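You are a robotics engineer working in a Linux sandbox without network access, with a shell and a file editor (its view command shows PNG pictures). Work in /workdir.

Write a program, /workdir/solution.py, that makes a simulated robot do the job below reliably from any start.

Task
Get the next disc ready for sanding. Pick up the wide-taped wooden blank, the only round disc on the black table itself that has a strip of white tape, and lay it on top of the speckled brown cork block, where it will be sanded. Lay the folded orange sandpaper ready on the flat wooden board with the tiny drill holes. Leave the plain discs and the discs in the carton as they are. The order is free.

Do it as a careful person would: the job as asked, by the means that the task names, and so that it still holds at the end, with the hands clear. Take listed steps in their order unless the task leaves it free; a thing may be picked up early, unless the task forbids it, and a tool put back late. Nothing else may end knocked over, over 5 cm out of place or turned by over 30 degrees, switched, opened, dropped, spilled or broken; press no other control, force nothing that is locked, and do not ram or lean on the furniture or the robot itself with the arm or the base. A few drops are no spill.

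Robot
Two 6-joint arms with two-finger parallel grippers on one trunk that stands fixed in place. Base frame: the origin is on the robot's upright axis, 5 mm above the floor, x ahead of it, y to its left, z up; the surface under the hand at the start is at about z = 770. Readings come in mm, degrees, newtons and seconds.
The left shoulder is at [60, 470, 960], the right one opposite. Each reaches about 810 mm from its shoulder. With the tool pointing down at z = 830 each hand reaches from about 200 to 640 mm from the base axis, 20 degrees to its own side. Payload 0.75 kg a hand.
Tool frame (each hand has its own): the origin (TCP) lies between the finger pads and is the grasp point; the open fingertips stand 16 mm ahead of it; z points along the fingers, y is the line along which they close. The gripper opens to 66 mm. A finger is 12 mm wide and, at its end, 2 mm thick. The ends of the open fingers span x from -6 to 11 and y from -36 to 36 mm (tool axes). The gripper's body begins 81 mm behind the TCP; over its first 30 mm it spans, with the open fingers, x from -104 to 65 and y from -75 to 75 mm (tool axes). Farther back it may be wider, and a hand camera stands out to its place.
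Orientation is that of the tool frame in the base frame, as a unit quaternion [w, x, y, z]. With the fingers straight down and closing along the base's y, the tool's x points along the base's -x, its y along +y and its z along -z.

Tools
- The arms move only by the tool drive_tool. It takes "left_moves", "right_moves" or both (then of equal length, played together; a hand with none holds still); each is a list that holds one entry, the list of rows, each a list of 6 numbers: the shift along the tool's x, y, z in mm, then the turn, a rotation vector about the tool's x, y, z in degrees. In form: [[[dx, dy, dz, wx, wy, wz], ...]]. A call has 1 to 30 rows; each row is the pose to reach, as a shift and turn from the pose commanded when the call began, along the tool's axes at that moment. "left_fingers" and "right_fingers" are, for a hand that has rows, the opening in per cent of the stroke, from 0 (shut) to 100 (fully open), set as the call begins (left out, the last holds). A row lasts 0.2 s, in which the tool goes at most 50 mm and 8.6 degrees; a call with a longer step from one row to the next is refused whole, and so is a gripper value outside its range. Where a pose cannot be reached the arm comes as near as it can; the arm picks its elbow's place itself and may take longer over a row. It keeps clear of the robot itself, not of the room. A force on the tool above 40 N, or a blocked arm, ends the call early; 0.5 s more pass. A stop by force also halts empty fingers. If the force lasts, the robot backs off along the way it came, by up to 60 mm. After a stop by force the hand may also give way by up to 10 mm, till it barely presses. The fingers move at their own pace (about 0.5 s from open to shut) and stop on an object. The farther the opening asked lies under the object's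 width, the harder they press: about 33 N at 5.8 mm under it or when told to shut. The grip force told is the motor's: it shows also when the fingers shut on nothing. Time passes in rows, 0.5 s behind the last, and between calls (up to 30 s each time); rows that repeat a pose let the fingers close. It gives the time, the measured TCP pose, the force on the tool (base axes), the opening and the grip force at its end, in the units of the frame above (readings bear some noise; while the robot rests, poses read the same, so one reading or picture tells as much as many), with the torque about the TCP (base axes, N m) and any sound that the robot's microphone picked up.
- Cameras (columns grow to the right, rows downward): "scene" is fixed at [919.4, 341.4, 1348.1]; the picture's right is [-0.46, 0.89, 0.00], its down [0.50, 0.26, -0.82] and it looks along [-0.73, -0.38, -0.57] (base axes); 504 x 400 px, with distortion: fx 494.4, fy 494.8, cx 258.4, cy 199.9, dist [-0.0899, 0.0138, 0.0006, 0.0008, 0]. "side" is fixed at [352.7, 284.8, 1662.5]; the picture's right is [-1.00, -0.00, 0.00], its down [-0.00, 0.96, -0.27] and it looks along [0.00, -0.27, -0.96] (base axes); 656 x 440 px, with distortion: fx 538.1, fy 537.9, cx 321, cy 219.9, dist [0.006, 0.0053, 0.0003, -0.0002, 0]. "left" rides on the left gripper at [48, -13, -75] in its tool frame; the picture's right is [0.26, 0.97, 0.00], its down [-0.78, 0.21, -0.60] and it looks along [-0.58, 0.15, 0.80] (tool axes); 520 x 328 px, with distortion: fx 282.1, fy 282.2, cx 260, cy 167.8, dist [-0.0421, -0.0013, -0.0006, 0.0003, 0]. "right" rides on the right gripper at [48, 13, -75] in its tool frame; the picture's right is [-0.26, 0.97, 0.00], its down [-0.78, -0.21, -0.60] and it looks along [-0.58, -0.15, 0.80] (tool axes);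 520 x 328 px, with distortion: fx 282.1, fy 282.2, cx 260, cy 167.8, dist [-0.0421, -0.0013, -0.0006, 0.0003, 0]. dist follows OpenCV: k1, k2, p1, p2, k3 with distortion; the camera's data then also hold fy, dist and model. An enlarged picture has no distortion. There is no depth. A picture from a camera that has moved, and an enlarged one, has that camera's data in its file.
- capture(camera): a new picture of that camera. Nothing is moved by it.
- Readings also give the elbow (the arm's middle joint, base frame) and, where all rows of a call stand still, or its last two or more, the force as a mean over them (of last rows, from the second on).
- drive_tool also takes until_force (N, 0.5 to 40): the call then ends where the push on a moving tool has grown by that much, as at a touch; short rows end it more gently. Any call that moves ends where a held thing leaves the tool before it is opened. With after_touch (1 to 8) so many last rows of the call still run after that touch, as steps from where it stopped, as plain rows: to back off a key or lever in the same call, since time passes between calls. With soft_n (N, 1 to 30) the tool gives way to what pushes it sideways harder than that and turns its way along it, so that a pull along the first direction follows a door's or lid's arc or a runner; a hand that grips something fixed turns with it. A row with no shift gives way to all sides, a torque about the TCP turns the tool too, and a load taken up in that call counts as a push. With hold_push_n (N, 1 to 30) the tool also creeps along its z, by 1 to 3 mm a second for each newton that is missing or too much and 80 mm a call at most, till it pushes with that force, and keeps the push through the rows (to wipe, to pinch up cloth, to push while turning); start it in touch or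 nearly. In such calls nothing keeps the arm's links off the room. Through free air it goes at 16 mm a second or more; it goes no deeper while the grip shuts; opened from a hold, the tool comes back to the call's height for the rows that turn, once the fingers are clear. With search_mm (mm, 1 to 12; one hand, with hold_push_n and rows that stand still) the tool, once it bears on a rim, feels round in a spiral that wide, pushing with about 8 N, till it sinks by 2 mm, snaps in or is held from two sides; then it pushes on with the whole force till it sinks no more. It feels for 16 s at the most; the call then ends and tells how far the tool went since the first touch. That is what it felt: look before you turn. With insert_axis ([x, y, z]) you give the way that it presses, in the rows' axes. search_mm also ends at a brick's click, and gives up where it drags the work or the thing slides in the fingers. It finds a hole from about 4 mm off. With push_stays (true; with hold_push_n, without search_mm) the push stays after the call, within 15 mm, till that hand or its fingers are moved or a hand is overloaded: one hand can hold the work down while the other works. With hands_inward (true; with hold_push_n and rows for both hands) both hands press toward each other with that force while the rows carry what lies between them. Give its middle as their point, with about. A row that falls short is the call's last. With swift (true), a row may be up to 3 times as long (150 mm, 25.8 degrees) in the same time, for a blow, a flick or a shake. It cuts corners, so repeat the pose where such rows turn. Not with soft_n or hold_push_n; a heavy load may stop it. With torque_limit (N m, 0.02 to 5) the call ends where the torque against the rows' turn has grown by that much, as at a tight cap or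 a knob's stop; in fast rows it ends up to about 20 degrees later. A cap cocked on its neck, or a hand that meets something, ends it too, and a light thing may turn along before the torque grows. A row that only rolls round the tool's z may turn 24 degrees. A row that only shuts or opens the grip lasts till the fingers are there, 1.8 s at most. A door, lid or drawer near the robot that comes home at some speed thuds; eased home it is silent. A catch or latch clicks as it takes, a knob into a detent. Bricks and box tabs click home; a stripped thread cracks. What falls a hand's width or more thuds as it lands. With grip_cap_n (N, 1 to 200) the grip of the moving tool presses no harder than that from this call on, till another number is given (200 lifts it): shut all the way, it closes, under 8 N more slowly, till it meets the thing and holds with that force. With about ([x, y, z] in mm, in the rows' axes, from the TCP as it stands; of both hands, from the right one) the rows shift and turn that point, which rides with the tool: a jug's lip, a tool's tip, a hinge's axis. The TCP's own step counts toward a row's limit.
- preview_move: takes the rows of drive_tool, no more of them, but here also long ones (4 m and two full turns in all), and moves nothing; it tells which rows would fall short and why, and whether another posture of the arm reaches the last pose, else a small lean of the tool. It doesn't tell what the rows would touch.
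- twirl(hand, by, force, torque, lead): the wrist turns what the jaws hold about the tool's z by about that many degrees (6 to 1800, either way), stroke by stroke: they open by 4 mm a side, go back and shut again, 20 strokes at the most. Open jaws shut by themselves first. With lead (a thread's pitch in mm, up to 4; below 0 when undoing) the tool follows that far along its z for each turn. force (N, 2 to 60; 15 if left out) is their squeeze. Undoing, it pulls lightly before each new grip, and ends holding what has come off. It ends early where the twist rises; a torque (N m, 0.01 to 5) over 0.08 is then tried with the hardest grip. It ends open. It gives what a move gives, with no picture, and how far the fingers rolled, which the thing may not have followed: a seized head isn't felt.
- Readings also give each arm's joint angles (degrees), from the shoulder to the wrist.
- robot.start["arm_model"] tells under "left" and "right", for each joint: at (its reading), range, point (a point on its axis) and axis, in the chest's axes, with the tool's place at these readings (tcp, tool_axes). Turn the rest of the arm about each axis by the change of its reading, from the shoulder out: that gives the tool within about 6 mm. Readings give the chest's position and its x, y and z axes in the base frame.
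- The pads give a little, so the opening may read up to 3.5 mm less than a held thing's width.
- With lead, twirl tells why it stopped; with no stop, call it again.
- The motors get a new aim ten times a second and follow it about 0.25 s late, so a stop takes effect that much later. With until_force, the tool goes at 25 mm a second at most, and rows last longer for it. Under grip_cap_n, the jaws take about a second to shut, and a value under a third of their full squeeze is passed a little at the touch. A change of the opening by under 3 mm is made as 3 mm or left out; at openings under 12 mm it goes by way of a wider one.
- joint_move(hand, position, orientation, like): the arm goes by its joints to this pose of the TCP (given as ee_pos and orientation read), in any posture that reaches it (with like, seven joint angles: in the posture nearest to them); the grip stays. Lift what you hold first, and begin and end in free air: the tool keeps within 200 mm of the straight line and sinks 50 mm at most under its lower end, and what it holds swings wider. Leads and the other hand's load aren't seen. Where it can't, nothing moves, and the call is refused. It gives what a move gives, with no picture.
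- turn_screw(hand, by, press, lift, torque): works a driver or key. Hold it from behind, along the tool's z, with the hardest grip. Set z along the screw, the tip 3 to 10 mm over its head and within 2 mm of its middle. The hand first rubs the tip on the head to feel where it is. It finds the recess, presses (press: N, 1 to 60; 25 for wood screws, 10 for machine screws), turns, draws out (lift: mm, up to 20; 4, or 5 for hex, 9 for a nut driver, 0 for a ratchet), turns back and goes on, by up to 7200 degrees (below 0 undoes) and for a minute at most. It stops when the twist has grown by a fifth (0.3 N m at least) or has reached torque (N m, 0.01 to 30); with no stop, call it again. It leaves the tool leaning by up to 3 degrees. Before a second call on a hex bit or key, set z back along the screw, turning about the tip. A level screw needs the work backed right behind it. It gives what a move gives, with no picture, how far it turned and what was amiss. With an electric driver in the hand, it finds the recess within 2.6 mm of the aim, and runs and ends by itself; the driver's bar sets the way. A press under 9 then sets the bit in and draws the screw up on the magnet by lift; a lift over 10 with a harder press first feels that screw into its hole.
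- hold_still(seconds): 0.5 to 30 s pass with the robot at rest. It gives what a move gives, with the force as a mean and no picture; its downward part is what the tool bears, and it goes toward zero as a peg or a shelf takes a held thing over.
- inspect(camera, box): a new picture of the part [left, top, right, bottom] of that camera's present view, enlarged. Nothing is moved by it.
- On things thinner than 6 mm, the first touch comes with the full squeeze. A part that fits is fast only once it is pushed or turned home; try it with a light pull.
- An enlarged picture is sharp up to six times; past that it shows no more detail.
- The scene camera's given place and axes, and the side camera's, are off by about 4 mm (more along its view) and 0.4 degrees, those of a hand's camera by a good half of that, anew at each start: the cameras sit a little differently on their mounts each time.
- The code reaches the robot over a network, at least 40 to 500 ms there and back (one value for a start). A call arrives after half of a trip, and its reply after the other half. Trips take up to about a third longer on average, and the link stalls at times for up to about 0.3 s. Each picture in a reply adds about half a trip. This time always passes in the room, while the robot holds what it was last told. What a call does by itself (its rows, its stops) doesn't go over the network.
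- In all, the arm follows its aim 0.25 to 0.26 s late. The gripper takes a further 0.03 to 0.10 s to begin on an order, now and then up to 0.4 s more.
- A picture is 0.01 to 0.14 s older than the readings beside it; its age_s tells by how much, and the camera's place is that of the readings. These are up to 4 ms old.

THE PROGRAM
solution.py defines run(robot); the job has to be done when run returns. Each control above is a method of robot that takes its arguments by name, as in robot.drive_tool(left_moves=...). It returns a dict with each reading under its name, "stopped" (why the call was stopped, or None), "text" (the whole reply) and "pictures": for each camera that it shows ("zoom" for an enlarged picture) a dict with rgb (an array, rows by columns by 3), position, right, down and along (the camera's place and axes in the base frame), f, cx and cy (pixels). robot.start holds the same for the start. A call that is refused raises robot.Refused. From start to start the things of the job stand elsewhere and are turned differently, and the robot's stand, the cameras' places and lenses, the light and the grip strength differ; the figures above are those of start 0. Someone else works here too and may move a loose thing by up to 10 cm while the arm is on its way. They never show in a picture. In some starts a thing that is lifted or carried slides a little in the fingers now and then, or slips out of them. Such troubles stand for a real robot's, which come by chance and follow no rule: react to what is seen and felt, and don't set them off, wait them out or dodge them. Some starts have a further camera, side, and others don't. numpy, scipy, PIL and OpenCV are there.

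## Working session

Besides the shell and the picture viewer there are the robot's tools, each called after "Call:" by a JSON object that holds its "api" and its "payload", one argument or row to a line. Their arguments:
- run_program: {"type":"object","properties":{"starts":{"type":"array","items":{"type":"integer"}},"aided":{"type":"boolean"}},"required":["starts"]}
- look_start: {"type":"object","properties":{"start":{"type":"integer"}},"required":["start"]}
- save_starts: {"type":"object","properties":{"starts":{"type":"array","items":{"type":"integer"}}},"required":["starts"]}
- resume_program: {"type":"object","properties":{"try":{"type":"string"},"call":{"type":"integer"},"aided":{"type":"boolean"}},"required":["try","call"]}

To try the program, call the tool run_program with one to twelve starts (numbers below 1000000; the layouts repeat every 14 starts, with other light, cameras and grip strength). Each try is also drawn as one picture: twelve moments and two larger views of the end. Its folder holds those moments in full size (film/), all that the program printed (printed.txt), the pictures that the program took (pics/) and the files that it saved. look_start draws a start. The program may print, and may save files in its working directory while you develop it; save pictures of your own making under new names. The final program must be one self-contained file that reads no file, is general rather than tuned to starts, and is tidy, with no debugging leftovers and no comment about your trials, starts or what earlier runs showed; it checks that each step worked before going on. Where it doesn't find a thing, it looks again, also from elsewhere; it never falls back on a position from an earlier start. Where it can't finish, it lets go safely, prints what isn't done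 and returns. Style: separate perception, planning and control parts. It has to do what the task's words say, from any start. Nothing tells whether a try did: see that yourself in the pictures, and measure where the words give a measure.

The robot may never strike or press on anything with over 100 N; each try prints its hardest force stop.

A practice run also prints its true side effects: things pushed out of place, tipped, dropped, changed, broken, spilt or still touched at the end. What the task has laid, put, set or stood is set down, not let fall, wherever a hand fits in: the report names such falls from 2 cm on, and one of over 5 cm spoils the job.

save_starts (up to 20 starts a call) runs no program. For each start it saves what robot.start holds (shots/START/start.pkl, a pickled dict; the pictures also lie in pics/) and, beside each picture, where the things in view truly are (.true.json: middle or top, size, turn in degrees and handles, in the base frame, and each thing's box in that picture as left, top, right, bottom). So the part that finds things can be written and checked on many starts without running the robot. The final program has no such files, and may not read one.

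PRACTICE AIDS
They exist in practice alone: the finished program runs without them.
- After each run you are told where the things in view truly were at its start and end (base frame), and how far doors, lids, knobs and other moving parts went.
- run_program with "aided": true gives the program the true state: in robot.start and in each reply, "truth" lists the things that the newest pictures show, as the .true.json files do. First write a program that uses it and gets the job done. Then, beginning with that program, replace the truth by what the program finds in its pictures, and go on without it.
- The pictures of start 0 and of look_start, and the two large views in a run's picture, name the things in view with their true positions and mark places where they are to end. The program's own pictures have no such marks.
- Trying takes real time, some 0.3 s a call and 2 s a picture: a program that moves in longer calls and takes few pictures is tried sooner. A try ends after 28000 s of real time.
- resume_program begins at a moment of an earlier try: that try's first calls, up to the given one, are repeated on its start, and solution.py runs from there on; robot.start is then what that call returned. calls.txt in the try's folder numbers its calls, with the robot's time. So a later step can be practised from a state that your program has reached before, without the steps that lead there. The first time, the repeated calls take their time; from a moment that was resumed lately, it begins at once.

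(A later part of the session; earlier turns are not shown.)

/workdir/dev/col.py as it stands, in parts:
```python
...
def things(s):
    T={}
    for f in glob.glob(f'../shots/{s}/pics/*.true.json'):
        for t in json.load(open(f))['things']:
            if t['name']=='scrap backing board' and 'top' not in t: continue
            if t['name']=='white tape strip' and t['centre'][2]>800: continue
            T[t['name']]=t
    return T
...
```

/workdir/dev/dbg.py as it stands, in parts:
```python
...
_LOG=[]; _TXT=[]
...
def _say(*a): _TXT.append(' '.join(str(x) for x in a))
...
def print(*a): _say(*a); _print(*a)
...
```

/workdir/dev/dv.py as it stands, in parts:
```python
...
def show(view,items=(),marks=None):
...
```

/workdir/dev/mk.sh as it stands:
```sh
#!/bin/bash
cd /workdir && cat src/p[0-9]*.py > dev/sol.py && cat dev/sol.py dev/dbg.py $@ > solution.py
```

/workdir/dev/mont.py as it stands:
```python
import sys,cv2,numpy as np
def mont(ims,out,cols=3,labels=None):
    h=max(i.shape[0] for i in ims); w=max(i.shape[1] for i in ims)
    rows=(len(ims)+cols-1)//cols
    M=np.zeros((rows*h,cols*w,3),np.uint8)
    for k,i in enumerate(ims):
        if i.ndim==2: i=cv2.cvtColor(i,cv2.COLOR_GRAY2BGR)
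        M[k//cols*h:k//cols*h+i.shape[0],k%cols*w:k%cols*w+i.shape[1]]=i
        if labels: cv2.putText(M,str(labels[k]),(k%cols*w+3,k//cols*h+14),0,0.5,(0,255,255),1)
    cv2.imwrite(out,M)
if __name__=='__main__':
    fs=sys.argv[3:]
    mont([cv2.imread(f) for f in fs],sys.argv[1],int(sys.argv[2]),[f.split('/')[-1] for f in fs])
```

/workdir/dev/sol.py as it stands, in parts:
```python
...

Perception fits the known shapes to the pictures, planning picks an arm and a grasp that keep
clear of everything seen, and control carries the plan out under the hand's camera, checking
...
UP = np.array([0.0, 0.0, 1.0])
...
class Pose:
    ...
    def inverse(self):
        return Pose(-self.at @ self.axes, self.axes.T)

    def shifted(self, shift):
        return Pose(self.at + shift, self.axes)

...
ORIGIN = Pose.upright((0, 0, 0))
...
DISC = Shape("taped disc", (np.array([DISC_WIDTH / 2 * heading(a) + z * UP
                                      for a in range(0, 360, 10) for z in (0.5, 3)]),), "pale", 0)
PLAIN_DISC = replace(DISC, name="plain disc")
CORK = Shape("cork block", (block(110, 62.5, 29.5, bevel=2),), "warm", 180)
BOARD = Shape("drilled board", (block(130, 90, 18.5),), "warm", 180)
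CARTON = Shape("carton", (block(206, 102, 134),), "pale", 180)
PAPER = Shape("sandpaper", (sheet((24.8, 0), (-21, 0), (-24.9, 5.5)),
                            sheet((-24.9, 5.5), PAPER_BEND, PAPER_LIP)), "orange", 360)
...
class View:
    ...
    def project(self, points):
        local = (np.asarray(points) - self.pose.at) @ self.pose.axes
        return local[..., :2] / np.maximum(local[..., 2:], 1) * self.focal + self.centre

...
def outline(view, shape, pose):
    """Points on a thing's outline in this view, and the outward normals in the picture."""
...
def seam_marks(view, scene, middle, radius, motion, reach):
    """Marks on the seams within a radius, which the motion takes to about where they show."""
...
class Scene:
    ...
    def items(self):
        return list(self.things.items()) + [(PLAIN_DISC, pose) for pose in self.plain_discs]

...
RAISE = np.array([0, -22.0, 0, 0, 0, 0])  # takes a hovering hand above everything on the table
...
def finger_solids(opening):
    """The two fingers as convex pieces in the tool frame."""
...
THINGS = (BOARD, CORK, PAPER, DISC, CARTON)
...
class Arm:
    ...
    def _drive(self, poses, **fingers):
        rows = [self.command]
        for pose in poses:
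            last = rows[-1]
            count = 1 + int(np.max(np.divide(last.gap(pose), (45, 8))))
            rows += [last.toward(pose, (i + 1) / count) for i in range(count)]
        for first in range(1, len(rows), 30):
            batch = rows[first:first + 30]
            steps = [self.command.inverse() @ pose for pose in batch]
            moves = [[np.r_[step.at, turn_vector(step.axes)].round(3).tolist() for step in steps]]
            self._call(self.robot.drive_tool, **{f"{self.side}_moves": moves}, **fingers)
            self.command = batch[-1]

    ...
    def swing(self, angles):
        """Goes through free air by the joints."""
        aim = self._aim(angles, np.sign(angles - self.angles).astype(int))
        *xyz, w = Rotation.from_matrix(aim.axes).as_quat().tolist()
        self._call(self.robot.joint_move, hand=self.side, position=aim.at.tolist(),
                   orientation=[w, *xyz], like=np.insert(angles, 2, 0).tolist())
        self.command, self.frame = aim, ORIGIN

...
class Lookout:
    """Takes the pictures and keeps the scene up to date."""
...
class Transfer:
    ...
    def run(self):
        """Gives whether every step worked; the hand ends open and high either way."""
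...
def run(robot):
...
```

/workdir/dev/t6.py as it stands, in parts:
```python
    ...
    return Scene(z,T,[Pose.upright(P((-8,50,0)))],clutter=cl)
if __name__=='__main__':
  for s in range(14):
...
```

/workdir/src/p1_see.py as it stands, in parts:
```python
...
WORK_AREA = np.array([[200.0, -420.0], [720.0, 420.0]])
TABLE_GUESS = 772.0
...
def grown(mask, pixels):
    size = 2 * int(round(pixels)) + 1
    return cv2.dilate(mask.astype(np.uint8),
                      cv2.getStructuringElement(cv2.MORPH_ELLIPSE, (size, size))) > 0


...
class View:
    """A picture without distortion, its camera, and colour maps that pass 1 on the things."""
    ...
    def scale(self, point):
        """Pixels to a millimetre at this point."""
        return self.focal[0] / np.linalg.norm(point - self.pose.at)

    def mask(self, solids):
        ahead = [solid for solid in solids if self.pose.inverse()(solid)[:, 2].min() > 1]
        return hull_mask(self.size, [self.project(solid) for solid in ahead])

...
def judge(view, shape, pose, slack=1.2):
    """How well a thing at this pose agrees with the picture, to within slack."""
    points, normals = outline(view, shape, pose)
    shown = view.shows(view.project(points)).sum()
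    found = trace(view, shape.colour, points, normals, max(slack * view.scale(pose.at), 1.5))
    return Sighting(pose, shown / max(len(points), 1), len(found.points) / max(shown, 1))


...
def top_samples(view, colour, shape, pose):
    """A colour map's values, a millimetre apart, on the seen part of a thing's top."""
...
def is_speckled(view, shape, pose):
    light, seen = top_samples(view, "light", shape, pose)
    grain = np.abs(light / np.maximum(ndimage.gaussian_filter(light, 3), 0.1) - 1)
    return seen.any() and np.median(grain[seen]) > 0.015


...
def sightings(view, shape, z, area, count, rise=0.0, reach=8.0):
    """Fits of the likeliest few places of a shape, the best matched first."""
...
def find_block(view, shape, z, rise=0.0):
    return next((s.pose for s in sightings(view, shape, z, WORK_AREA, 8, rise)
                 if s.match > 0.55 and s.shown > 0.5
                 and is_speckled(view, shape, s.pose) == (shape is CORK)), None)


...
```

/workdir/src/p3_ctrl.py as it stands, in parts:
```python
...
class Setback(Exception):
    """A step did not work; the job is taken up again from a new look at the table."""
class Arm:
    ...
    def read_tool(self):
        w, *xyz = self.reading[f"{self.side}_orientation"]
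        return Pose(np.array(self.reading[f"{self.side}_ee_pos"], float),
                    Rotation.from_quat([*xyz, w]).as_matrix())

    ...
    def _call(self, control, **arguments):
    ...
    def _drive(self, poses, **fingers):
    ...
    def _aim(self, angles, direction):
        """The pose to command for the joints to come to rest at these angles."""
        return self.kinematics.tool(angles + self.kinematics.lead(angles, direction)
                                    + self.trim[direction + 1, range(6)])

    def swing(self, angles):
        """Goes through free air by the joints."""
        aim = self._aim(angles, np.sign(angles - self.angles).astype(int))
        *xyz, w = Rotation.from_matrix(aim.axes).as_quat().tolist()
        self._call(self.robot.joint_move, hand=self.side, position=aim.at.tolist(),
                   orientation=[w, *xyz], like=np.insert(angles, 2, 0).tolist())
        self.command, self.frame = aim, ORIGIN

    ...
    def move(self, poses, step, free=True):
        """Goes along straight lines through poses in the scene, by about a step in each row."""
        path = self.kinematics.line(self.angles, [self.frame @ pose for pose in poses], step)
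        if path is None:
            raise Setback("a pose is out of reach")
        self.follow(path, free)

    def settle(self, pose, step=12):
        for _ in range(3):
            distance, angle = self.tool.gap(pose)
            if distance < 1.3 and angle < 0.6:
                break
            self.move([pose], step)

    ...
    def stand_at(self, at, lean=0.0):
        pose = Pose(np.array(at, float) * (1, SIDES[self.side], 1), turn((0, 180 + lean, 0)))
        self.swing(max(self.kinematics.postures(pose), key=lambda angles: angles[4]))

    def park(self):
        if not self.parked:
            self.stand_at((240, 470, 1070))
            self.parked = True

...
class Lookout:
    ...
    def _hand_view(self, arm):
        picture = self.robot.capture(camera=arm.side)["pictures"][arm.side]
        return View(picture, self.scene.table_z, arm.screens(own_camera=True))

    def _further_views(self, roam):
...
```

```bash
cd /workdir && cat runs/008_start9/trace.txt runs/008_start3/trace.txt | grep -v '^ \{2,4\}[F~atfs ]' | cut -c1-330
```

```text
#6 survey z 770.8 shift [2.  1.  1.8] drill [289.1 -81.7 770.8] 33; cork  [313.1 256.2 770.8] 87; sandp [525.5 -36.2 770.8] 13; taped [365.8  47.2 770.8] -0; carto [ 500.6 -203.2  770.8] 3; plain [505.8  10.  770.8] -0; clutter 276 seams 7 (4.5s)
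#6 plan sandpaper left cost 2.8 az -80 dip 40 q [  37.   38.   83. -119.  -26.    6.] goal [289.1 -81.7 789.3] -27 (0.5s)
#9 orient sandpaper True tool-read [13.  -1.2  2. ] rot [-1.6  3.9  4.1] (0.3s)
#10 disturbed False (0.0s)
#11 move left to [507.6   1.7 826.6] err [-1.7 -0.1 -0.5] rot [ 0.1 -0.1  0.2] F [-12.   10.8   6.7] w 66.1 t 19.6 (0.0s)
#12 move left to [507.6   1.7 826.6] err [-0.1 -0.8  0.7] rot [ 0.1 -0.4  0.3] F [-15.1  10.2   5. ] w 66.1 t 21.1 (0.0s)
#13 orient sandpaper True tool-read [13.4 -0.5  1.8] rot [-1.3  3.9  4.3] (0.3s)
#14 move left to [507.6   1.7 826.6] err [0.2 0.  0.2] rot [-0.1 -0.2  0.3] F [ 16.7 -11.3  -9.4] w 66.1 t 23.2 (0.0s)
#15 set_fingers 30 -> 29.9 0.0 at [507.6   2.1 826.4] (0.0s)
#16 move left to [517.6 -22.4 804.8] err [-1.2  0.1 -0.3] rot [ 0.  -0.   0.4] F [-12.9  12.7   7.2] w 29.9 t 27.1 (0.0s)
#17 set_fingers 0 -> 1.2 33.1 at [516.9 -22.7 804.5] (0.0s)
#18 move left to [516.9 -22.7 841.3] err [1.2 0.1 1.3] rot [0.1 0.3 0.3] F [ 15.1 -12.9 -11.1] w 1.2 t 30.9 (0.0s)
#19 move left to [291.7 -66.  841.3] err [ 1.2 -0.4  1.8] rot [-0.3  0.2 -0.6] F [ 7.3 -9.6 -8.6] w 1.2 t 35.2 (0.0s)
#20 disturbed False (0.0s)
#21 orient drilled board True tool-read [13.1  2.2  1.1] rot [1.6 4.4 4.2] (0.2s)
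#22 move left to [291.7 -66.  833.3] err [ 1.7  0.5 -0.8] rot [ 0.3 -0.1  0.2] F [-9.9 14.4  5. ] w 1.2 t 37.8 (0.0s)
#23 move left to [291.7 -66.  833.3] err [-0.1 -0.5 -0.9] rot [ 0.3 -0.   0.3] F [ 10.8 -15.3  -7.2] w 1.2 t 39.3 (0.0s)
#24 move left to [291.7 -66.  822.3] err [-0.  -1.   1.4] rot [-0.1  0.   0.2] F [-5.7 10.4  4.8] w 1.2 t 41.2 (0.0s)
#25 set_fingers 24 -> 24.4 0.1 at [292.5 -66.8 822.4] (0.0s)
#26 move left to [300.  -41.9 844.3] err [ 0.7  0.  -0.2] rot [0.2 0.2 0.2] F [  8.6 -15.5  -9.1] w 24.4 t 44.9 (0.0s)
#28 set_fingers 66.0 -> 66.1 0.1 at [ 319.7  -48.9 1060.3] (0.0s)
Traceback (most recent call last):
ValueError: max() iterable argument is empty

#6 survey z 776.8 shift [-8.4 -6.4 -7.3] drill [ 364.8 -123.4  776.8] 85; cork  [329.6 105.2 776.8] 118; sandp [577.1 -78.7 776.8] 16; taped [413.2  -5.9 776.8] -0; carto [ 559.8 -245.4  776.8] 5; plain [554.7 -34.5 776.8] -0; clutter 273 seams 6 (4.8s)
#6 plan sandpaper right cost 4.8 az -20 dip 40 q [ 55.  36.  86. -63.  47.  39.] goal [ 364.8 -123.4  795.3] -15 (0.5s)
Setback: a move was refused: it found no way there; nothing moved.
#7 move right to [ 239.8 -469.7 1106.6] err [-0.7 -0.7  2.1] rot [ 0.  -0.2 -0. ] F [-7.6  0.4 -9.4] w 65.9 t 11.8 (0.0s)
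#9 set_fingers 66.0 -> 65.9 0.0 at [ 170.  -470.8 1165.1] (0.0s)
#14 survey z 776.8 shift [-8.4 -6.4 -7.3] carto [ 559.8 -245.4  776.8] 5; drill [ 364.8 -123.4  776.8] 85; cork  [329.6 105.2 776.8] 118; sandp [577.1 -78.7 776.8] 16; taped [413.2  -5.9 776.8] -0; plain [554.7 -34.4 776.8] 0; clutter 273 seams 6 (2.1s)
#14 plan sandpaper right cost 6.1 az -20 dip 40 q [  56.   39.   78.  -59.   50. -146.] goal [ 364.8 -123.4  795.3] 55 (0.5s)
#17 orient sandpaper True tool-read [-12.7  -5.5 -11.5] rot [ 0.9  1.5 -0.4] (0.3s)
#18 disturbed False (0.0s)
#19 move right to [521.7 -78.2 831.9] err [-0.7 -0.2 -1.3] rot [ 0.5 -0.3  0.1] F [-11.2 -12.1   5.4] w 65.9 t 28.2 (0.0s)
#20 move right to [521.7 -78.2 831.9] err [-1.  -0.2 -1.1] rot [ 0.4 -0.3  0.3] F [-1.3 -3.  -1.3] w 65.9 t 29.6 (0.0s)
#21 move right to [521.7 -78.2 831.9] err [-0.1  0.   0.9] rot [-0.1  0.2  0.3] F [-0.5 -0.8  4.6] w 65.9 t 31.0 (0.0s)
#22 orient sandpaper True tool-read [-13.5  -7.  -10. ] rot [ 1.4  1.5 -0.2] (0.3s)
#23 move right to [521.7 -78.2 831.9] err [-1.2 -0.7 -2.3] rot [ 0.2 -0.3 -0.1] F [-10.6 -16.2   3.4] w 65.9 t 32.9 (0.0s)
#24 move right to [521.7 -78.2 831.9] err [ 0.9 -0.4 -0.4] rot [-0.2  0.3  0.1] F [ 2.2  3.3 -7.4] w 65.9 t 34.3 (0.0s)
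#25 orient sandpaper True tool-read [-13.4  -6.9  -9.9] rot [ 1.3  1.5 -0.2] (0.3s)
#26 set_fingers 30 -> 30.0 0.0 at [522.7 -78.6 831.4] (0.0s)
#27 move right to [547.7 -79.8 810. ] err [-1.3 -0.5 -1.6] rot [-0.2 -0.   0.1] F [-13.1 -13.3   5.1] w 30.0 t 38.5 (0.0s)
#28 move right to [547.7 -79.8 810. ] err [1.3 2.5 3.2] rot [0.1 0.1 0.5] F [ 0.   1.4 -5.8] w 30.0 t 39.9 (0.0s)
#29 move right to [547.7 -79.8 810. ] err [1.9 1.9 2.9] rot [-0.1  0.6  0.1] F [14.3 16.5 -6.7] w 30.0 t 41.3 (0.0s)
#30 set_fingers 0 -> 1.4 24.0 at [549.2 -78.  812.4] (0.0s)
#31 move right to [549.2 -78.  846.4] err [-0.2  1.4 -2.3] rot [ 0.   0.3 -0.1] F [ 3.4  2.3 -8.3] w 1.4 t 45.0 (0.0s)
#32 move right to [ 342.4 -142.5  846.5] err [0.6 0.9 1.8] rot [-0.1 -0.   0.3] F [ 6.6 10.6 -8.4] w 1.4 t 49.1 (0.0s)
#33 disturbed False (0.0s)
#34 orient drilled board True tool-read [-12.2 -24.7  -7.2] rot [-0.4  2.1 -1.9] (0.2s)
#35 move right to [ 342.4 -142.5  838.5] err [-0.  -0.2  1.4] rot [0.  0.  0.2] F [-4.4 -8.2  6.2] w 1.4 t 51.5 (0.0s)
#36 move right to [ 342.4 -142.5  838.5] err [0.4 0.2 0.6] rot [0.1 0.1 0.1] F [-4.7 -7.8  7.2] w 1.4 t 52.9 (0.0s)
#37 move right to [ 342.4 -142.5  827.5] err [-0.   0.3  0.5] rot [0.  0.1 0.1] F [-4.5 -7.2  7.4] w 1.4 t 54.7 (0.0s)
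#38 set_fingers 24 -> 24.3 0.0 at [ 342.3 -142.   828.2] (0.0s)
#39 move right to [ 320.9 -156.9  850. ] err [ 1.8 -0.6  0.6] rot [-0.  -0.1  0.2] F [  7.    9.7 -10.1] w 24.3 t 58.3 (0.0s)
#41 set_fingers 66.0 -> 65.9 0.0 at [ 332.4 -152.2 1019.5] (0.0s)
Traceback (most recent call last):
ValueError: max() iterable argument is empty
```

View /workdir/runs/008_start3/film.png

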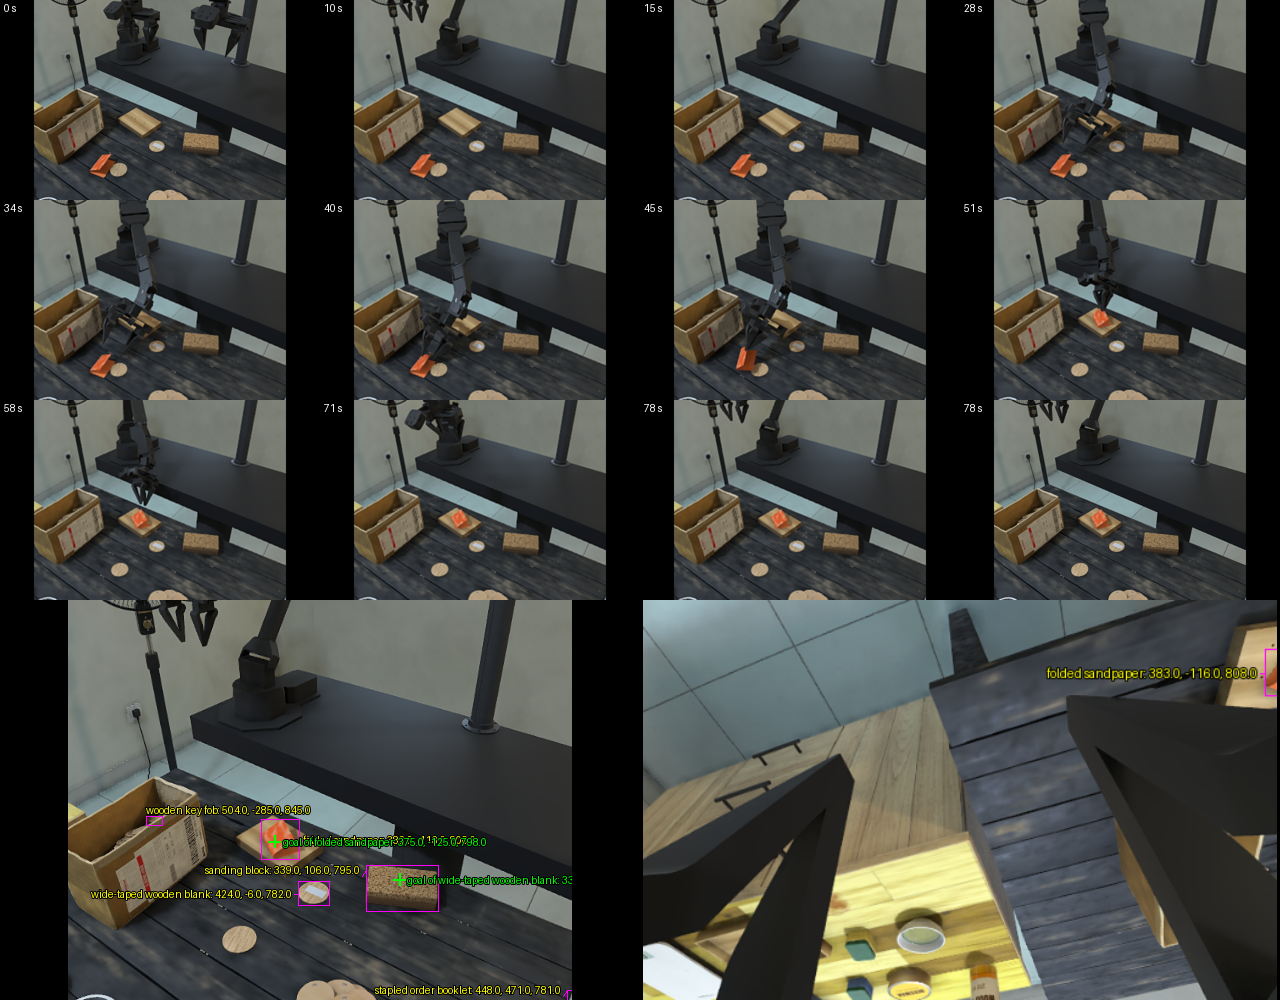

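```bash
cd /workdir/dev && cat > replay.py <<'E'
# python3 replay.py run [first_call last_call]
from dv import *
import sol
class End(BaseException): pass
class Fake:
    class Refused(Exception): pass
    def __init__(s,run):
        s.start,s.log=pickle.load(open(f'/workdir/runs/{run}/log.pkl','rb')); s.n=0
    def __getattr__(s,name):
        def g(**kw):
            if s.n>=len(s.log): raise End()
            n,k,r=s.log[s.n]
            if n!=name:
                if name=='joint_move' and n=='drive_tool': raise s.Refused('replayed')
                print('diverged at',s.n,name,n); raise End()
            s.n+=1
            if r is None: raise s.Refused('replayed')
            return r
        return g
def replay(run,a=0,b=999,hook=None):
    R=Fake(run); ims=[]; lab=[]; keep=[]
    reg,tk,ds=sol.register,sol.Lookout._take_in,sol.Lookout.disturbed
    def small(im): return cv2.resize(im,None,fx=520/im.shape[1],fy=520/im.shape[1],interpolation=cv2.INTER_AREA) if im.shape[1]>520 else im
    def register(view,scene,anchor,*x,**k):
        m=reg(view,scene,anchor,*x,**k)
        if a<=R.n<=b:
            M=m or ORIGIN; keep.append((R.n,copy.copy(view),replace(scene,things=dict(scene.things)),anchor))
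            sm=seam_marks(view,scene,scene.things[anchor].at,300,M,2)
            ims.append(small(show(view,[(s,M@p) for s,p in scene.items()],sm.places))); lab.append(f'{R.n} reg {anchor.name} {m is not None}')
        return m
    def take(self,view):
        r=tk(self,view)
        if a<=R.n<=b:
            keep.append((R.n,view,replace(self.scene,things=dict(self.scene.things)),None))
            im=show(view)
            for s,p in self.scene.items():
                for u in view.project(outline(view,s,p)[0]):
                    if abs(u).max()<5000: cv2.circle(im,tuple(np.round(u).astype(int).tolist()),1,(0,255,0) if s is not PLAIN_DISC else (255,0,255),-1)
            ims.append(small(im)); lab.append(f'{R.n} survey missing {[s.name for s in THINGS if s not in self.scene.things]}')
        return r
    sol.register,sol.Lookout._take_in=register,take
    try: sol.run(R)
    except End: pass
    except Exception as e: print('EXC',repr(e))
    sol.register,sol.Lookout._take_in=reg,tk
    return ims,lab,keep
if __name__=='__main__':
    ims,lab,keep=replay(sys.argv[1],*map(int,sys.argv[2:]))
    print(lab); mont(ims[:12],'m.png',3,lab)
E
python3 replay.py 008_start3 14 99
```

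```text
Setback: a move was refused: replayed.
EXC ValueError('max() iterable argument is empty')
['14 survey missing []', '17 reg sandpaper True', '22 reg sandpaper True', '25 reg sandpaper True', '34 reg drilled board True', "46 survey missing ['drilled board']", '50 reg cork block True', "50 survey missing ['drilled board']", '53 reg sandpaper False', '53 reg cork block True', "53 survey missing ['drilled board']", '56 reg cork block True', "56 survey missing ['drilled board']"]
```

View /workdir/dev/m.png

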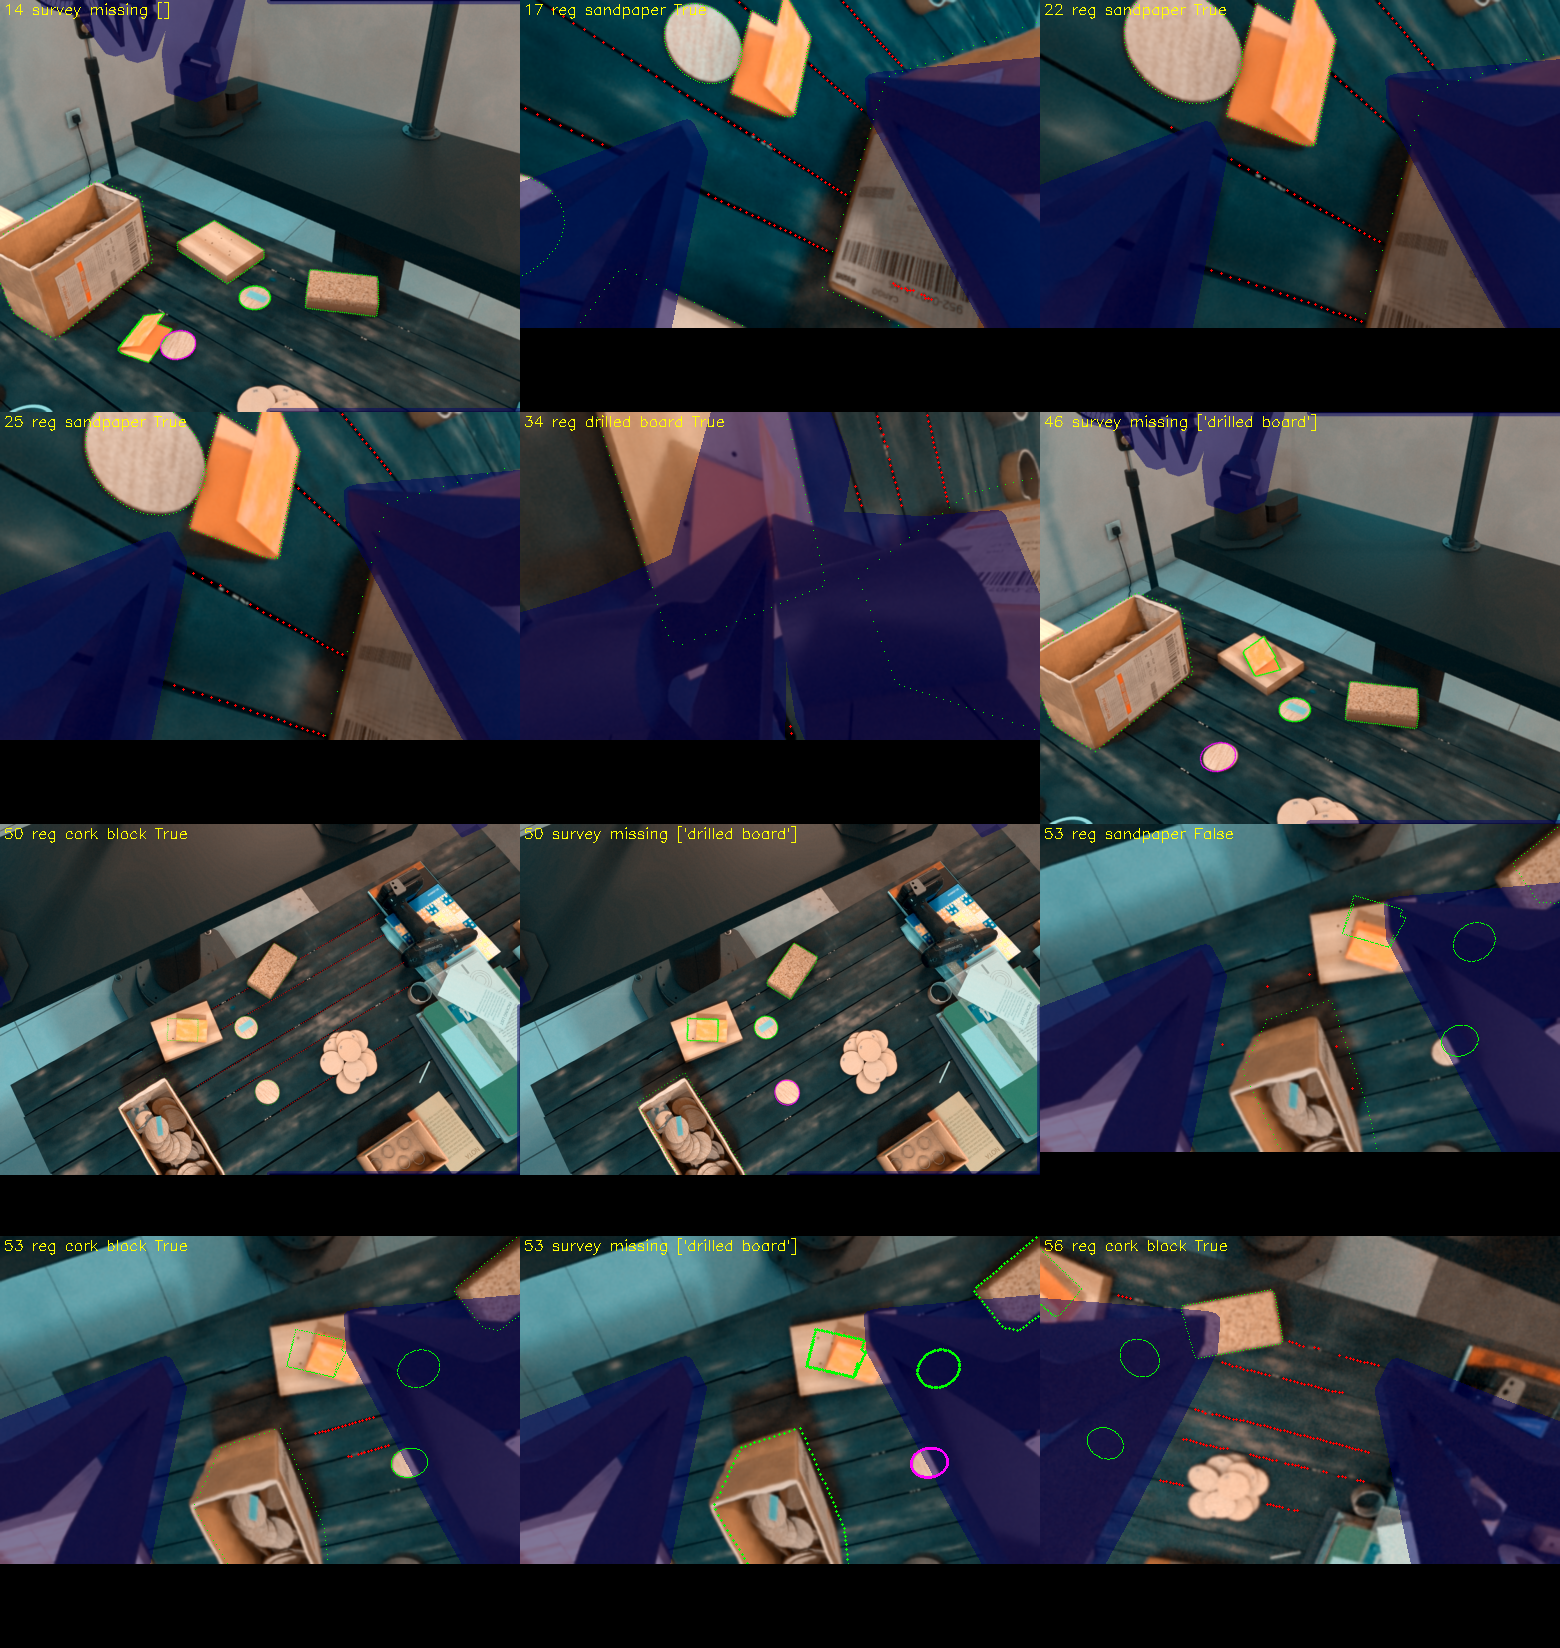

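```bash
cd /workdir/dev && cat > t7.py <<'E'
from replay import *
out=[]
def grain(view,shape,pose):
    light,seen=top_samples(view,'light',shape,pose)
    light=ndimage.gaussian_filter(light,.6)
    a=np.abs(light/np.maximum(ndimage.median_filter(light,9),.1)-1)
    return np.percentile(a[seen],[50,65]).round(3).tolist()
for run in('008_start3','008_start9'):
    ims,lab,keep=replay(run)
    first=keep[0][2]
    for n,v,sc,anchor in keep:
        if anchor is None and v.size[1]>600:
            print(n,v.size,'scale %.2f'%v.scale(first.things[DISC].at),[(s.name,grain(v,s,first.things[s]),'%.2f'%judge(v,s,first.things[s]).match) for s in(BOARD,CORK)],'%.2f'%judge(v,PAPER,sc.things[PAPER]).match)
    n,v,sc,_=keep[0]; u=v.project(sc.things[PAPER].at).astype(int)
    im=show(v,[(PAPER,sc.things[PAPER])]); e=v.maps['orange']>1; im[grown(e,1)&~e]=(255,0,255)
    out.append(cv2.resize(im[u[1]-80:u[1]+60,u[0]-70:u[0]+70],None,fx=3,fy=3,interpolation=0))
    st,log=pickle.load(open(f'../runs/{run}/log.pkl','rb'))
    n=[k[0] for k in keep if k[3] is BOARD][0]
    out+= [list(log[n-i][2]['pictures'].values())[0]['rgb'][:,:,::-1] for i in(1,2)]
mont(out,'m.png',3)
E
python3 t7.py
```

```text
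Setback: a move was refused: replayed.
EXC ValueError('max() iterable argument is empty')
6 (768, 970) scale 1.14 [('drilled board', [0.003, 0.004], '1.00'), ('cork block', [0.039, 0.055], '1.00')] 0.90
14 (768, 970) scale 1.14 [('drilled board', [0.002, 0.004], '1.00'), ('cork block', [0.039, 0.055], '1.00')] 0.91
46 (768, 970) scale 1.14 [('drilled board', [0.012, 0.021], '0.99'), ('cork block', [0.039, 0.055], '1.00')] 0.93
50 (854, 1266) scale 1.12 [('drilled board', [0.012, 0.022], '0.91'), ('cork block', [0.048, 0.068], '1.00')] 0.43
EXC ValueError('max() iterable argument is empty')
6 (768, 970) scale 1.09 [('drilled board', [0.005, 0.008], '0.99'), ('cork block', [0.046, 0.066], '1.00')] 0.91
33 (768, 970) scale 1.09 [('drilled board', [0.01, 0.016], '1.00'), ('cork block', [0.047, 0.066], '1.00')] 0.90
37 (856, 1277) scale 1.04 [('drilled board', [0.011, 0.019], '0.63'), ('cork block', [0.049, 0.069], '1.00')] 0.00
```

View /workdir/dev/m.png

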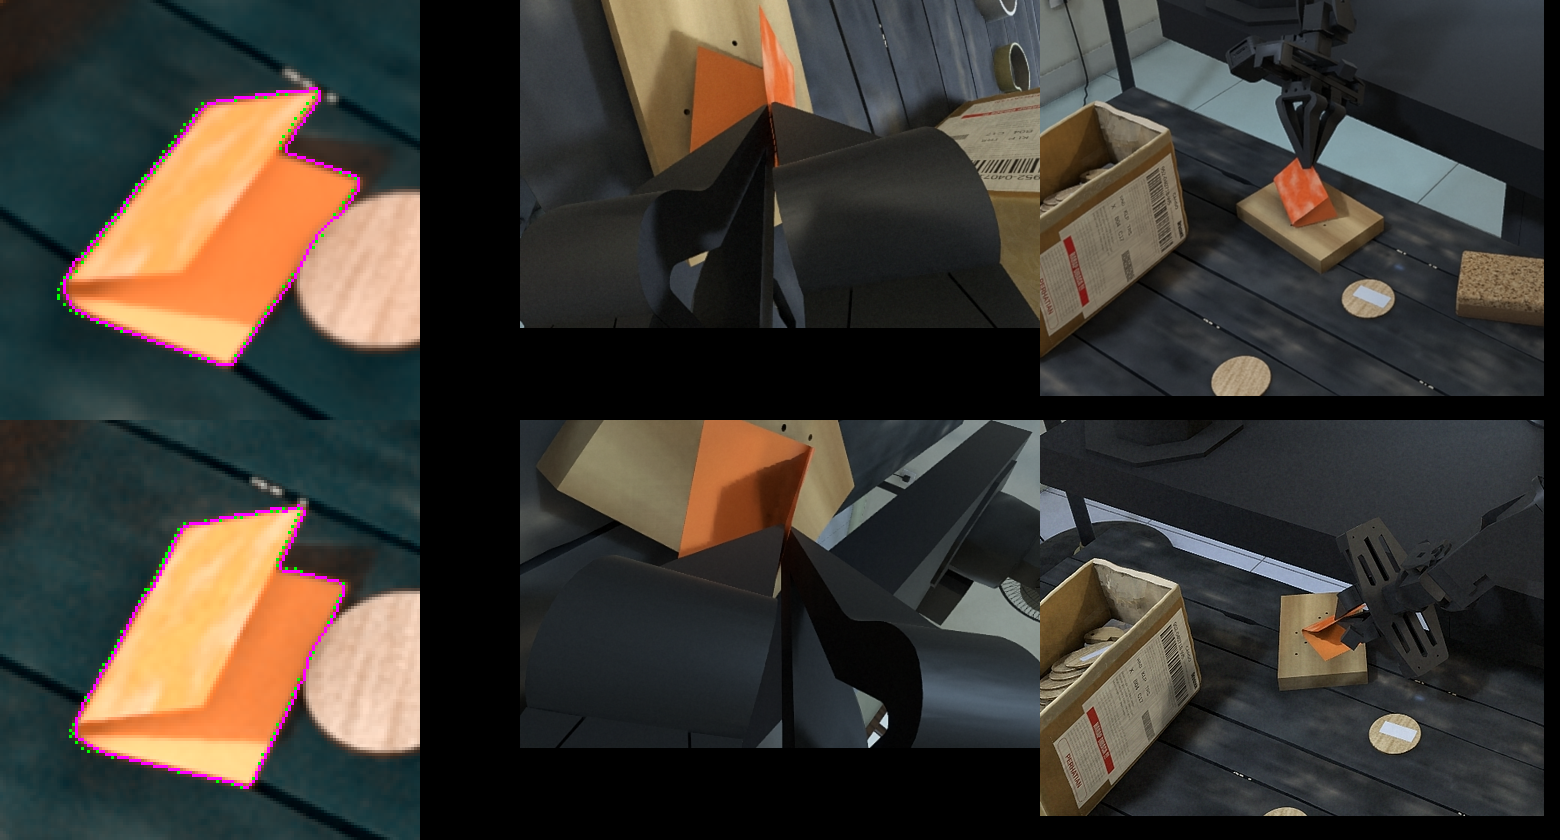

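```bash
cd /workdir/src && cat > /workdir/dev/ed.py <<'E'
class F:
    def __init__(s,n): s.n='/workdir/src/'+n if '/' not in n else n; s.t=open(s.n).read()
    def r(s,a,b):
        assert s.t.count(a)==1,(s.t.count(a),a); s.t=s.t.replace(a,b); return s
    def between(s,a,b,new):
        assert s.t.count(a)==1,(s.t.count(a),a)
        i=s.t.index(a); j=s.t.index(b,i+len(a)) if b else len(s.t); s.t=s.t[:i]+new+s.t[j:]; return s
    def w(s): open(s.n,'w').write(s.t)
E
PYTHONPATH=/workdir/dev python3 - <<'E'
from ed import F
f=F('p1_see.py')
f.r('''    grain = np.abs(light / np.maximum(ndimage.gaussian_filter(light, 3), 0.1) - 1)
    return seen.any() and np.median(grain[seen]) > 0.015''','''    light = ndimage.gaussian_filter(light, 0.6)
    grain = np.abs(light / np.maximum(ndimage.median_filter(light, 9), 0.1) - 1)
    return seen.any() and np.median(grain[seen]) > 0.018''')
f.between('def find_block(','def find_level','''def find_block(view, shape, z, rise=0.0):
    """The cork or the board: told by its outline, and by its speckles where that is not plain."""
    for seen in sightings(view, shape, z, WORK_AREA, 8, rise):
        if seen.match * seen.shown > 0.85 or (seen.match > 0.55 and seen.shown > 0.5 and
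                                              is_speckled(view, shape, seen.pose) == (shape is CORK)):
            return seen.pose
    return None


''')
f.r('tolerance, weights=1.0):','tolerance):').r('(0.2 * weights / (1','(0.05 / (1')
f.r('def register(view, scene, anchor):','def register(view, scene, anchor, leeway=(20, 20, 12, 4, 4, 4)):').r('''    leeway = np.array([30, 30, 15, 4, 4, 4], float)
''','')
f.r('''    def project(self, points):''','''    def hiding(self, mask):
        """The same view, blind to some more of its pixels."""
        view = copy.copy(self)
        view.blind = self.blind | mask
        return view

    def project(self, points):''')
f.r('''    bare = copy.copy(view)
    bare.blind = view.blind | grown(view.mask(scene.solids()), 2)
''','''    bare = view.hiding(grown(view.mask(scene.solids()), 2))
''')
f.w()
f=F('p3_ctrl.py')
f.between('    def swing(','    def move(','''    def swing(self, angles, splits=2):
        """Goes through free air by the joints, in shorter stages if the whole way is refused."""
        aim = self._aim(angles, np.sign(angles - self.angles).astype(int))
        *xyz, w = Rotation.from_matrix(aim.axes).as_quat().tolist()
        try:
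            self._call(self.robot.joint_move, hand=self.side, position=aim.at.tolist(),
                       orientation=[w, *xyz], like=np.insert(angles, 2, 0).tolist())
        except Refusal:
            if not splits:
                raise
            self.swing((self.angles + angles) / 2, splits - 1)
            self.swing(angles, splits - 1)
        else:
            self.command, self.frame = aim, ORIGIN

    def follow(self, path, free=True):
        """Follows a joint path; its first row only takes up the slack of the joints."""
        steps = np.diff(path, axis=0)
        ways = (np.sign(steps) * (np.abs(steps) > 0.1 / len(steps))).astype(int)
        aims = [self._aim(angles, way) for angles, way in zip(path, [ways[0], *ways])]
        self._drive(aims + aims[-1:] * 2)
        if free:
            moved = np.abs(steps[-3:].sum(axis=0)) > 0.8
            miss = np.clip(path[-1] - self.angles, -0.6, 0.6)
            self.trim[ways[-1] + 1, range(6)] += 0.4 * miss * moved

''')
f.between('    def settle(','    def touch_down','')
f.r('''class Arm:''','''class Refusal(Setback):
    """The robot refused a move and has not moved."""


class Arm:''').r('raise Setback(f"a move was refused','raise Refusal(f"a move was refused')
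f.r('''        self.follow(self.angles + np.outer(np.linspace(0, 1, 7), RAISE), free=False)
''','''        if self.read_tool.at[2] < TABLE_GUESS + CARTON.height + 70:
            self.follow(self.angles + np.outer(np.linspace(0, 1, 7), RAISE), free=False)
''')
f.between('    def screens(','class Lookout','''    def screens(self):
        """Solids around the arm and its load, where they are in the scene."""
        tool = self.read_tool
        solids = self.kinematics.solids(self.angles, self.width)
        if self.load is not None:
            solids.append(padded(tool(self.load), 15))
        return [solid + self.tool.at - tool.at for solid in solids]


''')
f.between('    def _hand_view(','    def _further','''    def _hand_view(self, arm, held=None):
        picture = self.robot.capture(camera=arm.side)["pictures"][arm.side]
        screens = finger_solids(arm.width) + ([padded(arm.load, 3)] if held is DISC else [])
        view = View(picture, self.scene.table_z, [arm.read_tool(solid) for solid in screens])
        view.pose = arm.frame.inverse() @ view.pose
        return view.hiding(grown(view.maps["orange"] > 1, 5)) if held is PAPER else view

''')
f.r('def _further_views(self, roam):','def _further_views(self, held):')
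f.between('''                yield self._hand_view(arm)''','    def _take_in','''                yield self._hand_view(arm, held)
                return
        for (at, lean), side in product(LOOKOUTS, ("right", "left")):
            self.arms[side].stand_at(at, lean)
            view = self._hand_view(self.arms[side])
            self.arms[side].park()
            yield view

''').r('self._further_views(roam=held is None)','self._further_views(held)')
f.r('''self._hand_view(arm)
        view.pose = arm.frame.inverse() @ view.pose
        motion = register(view, scene, anchor)''','''self._hand_view(arm, held)
        motion = register(view, scene, anchor, FIRST_LEEWAY if arm.frame is ORIGIN else LEEWAY)''')
f.r('ATTEMPTS = 14\n','''ATTEMPTS = 14
PARKING = (240, 470, 1070)  # of the left hand; mirrored for the right
LOOKOUTS = (((330, 250, 1060), 18), ((330, 90, 1000), 18), ((400, 170, 1020), 0))
''').r('self.stand_at((240, 470, 1070))','self.stand_at(PARKING)')
f.r('''            arm.settle(near)
            if not''','''            arm.move([near], 12)
            if not''').r('''                break
        arm.settle(near)
''','''                break
''').r('distance < 4 and angle < 2','distance < 5 and angle < 2').r('arm.settle(grasp, step=6)','arm.move([grasp], 6)').r('arm.settle(tool.shifted(UP * 10), step=8)','arm.move([tool.shifted(UP * 10)], 6)')
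f.w()
F('p1_see.py').r('leeway=(20, 20, 12, 4, 4, 4)','leeway=FIRST_LEEWAY').r('EDGE_LEVEL = {','''FIRST_LEEWAY = (20, 20, 12, 4, 4, 4)  # how far a camera may be off, along and about x, y and z
LEEWAY = (7, 7, 5, 2.5, 2.5, 2.5)  # the same once it has been corrected
EDGE_LEVEL = {''').w()
F('/workdir/dev/dbg.py').r("            r=f(**kw); s.n+=1;","""            try: r=f(**kw)
            except s.Refused as e: _LOG.append((name,kw,None)); _say('   refused',name,e,kw if name=='joint_move' else ''); raise
            s.n+=1;""").w()
E
/workdir/dev/mk.sh
```

```text
(no output)
```

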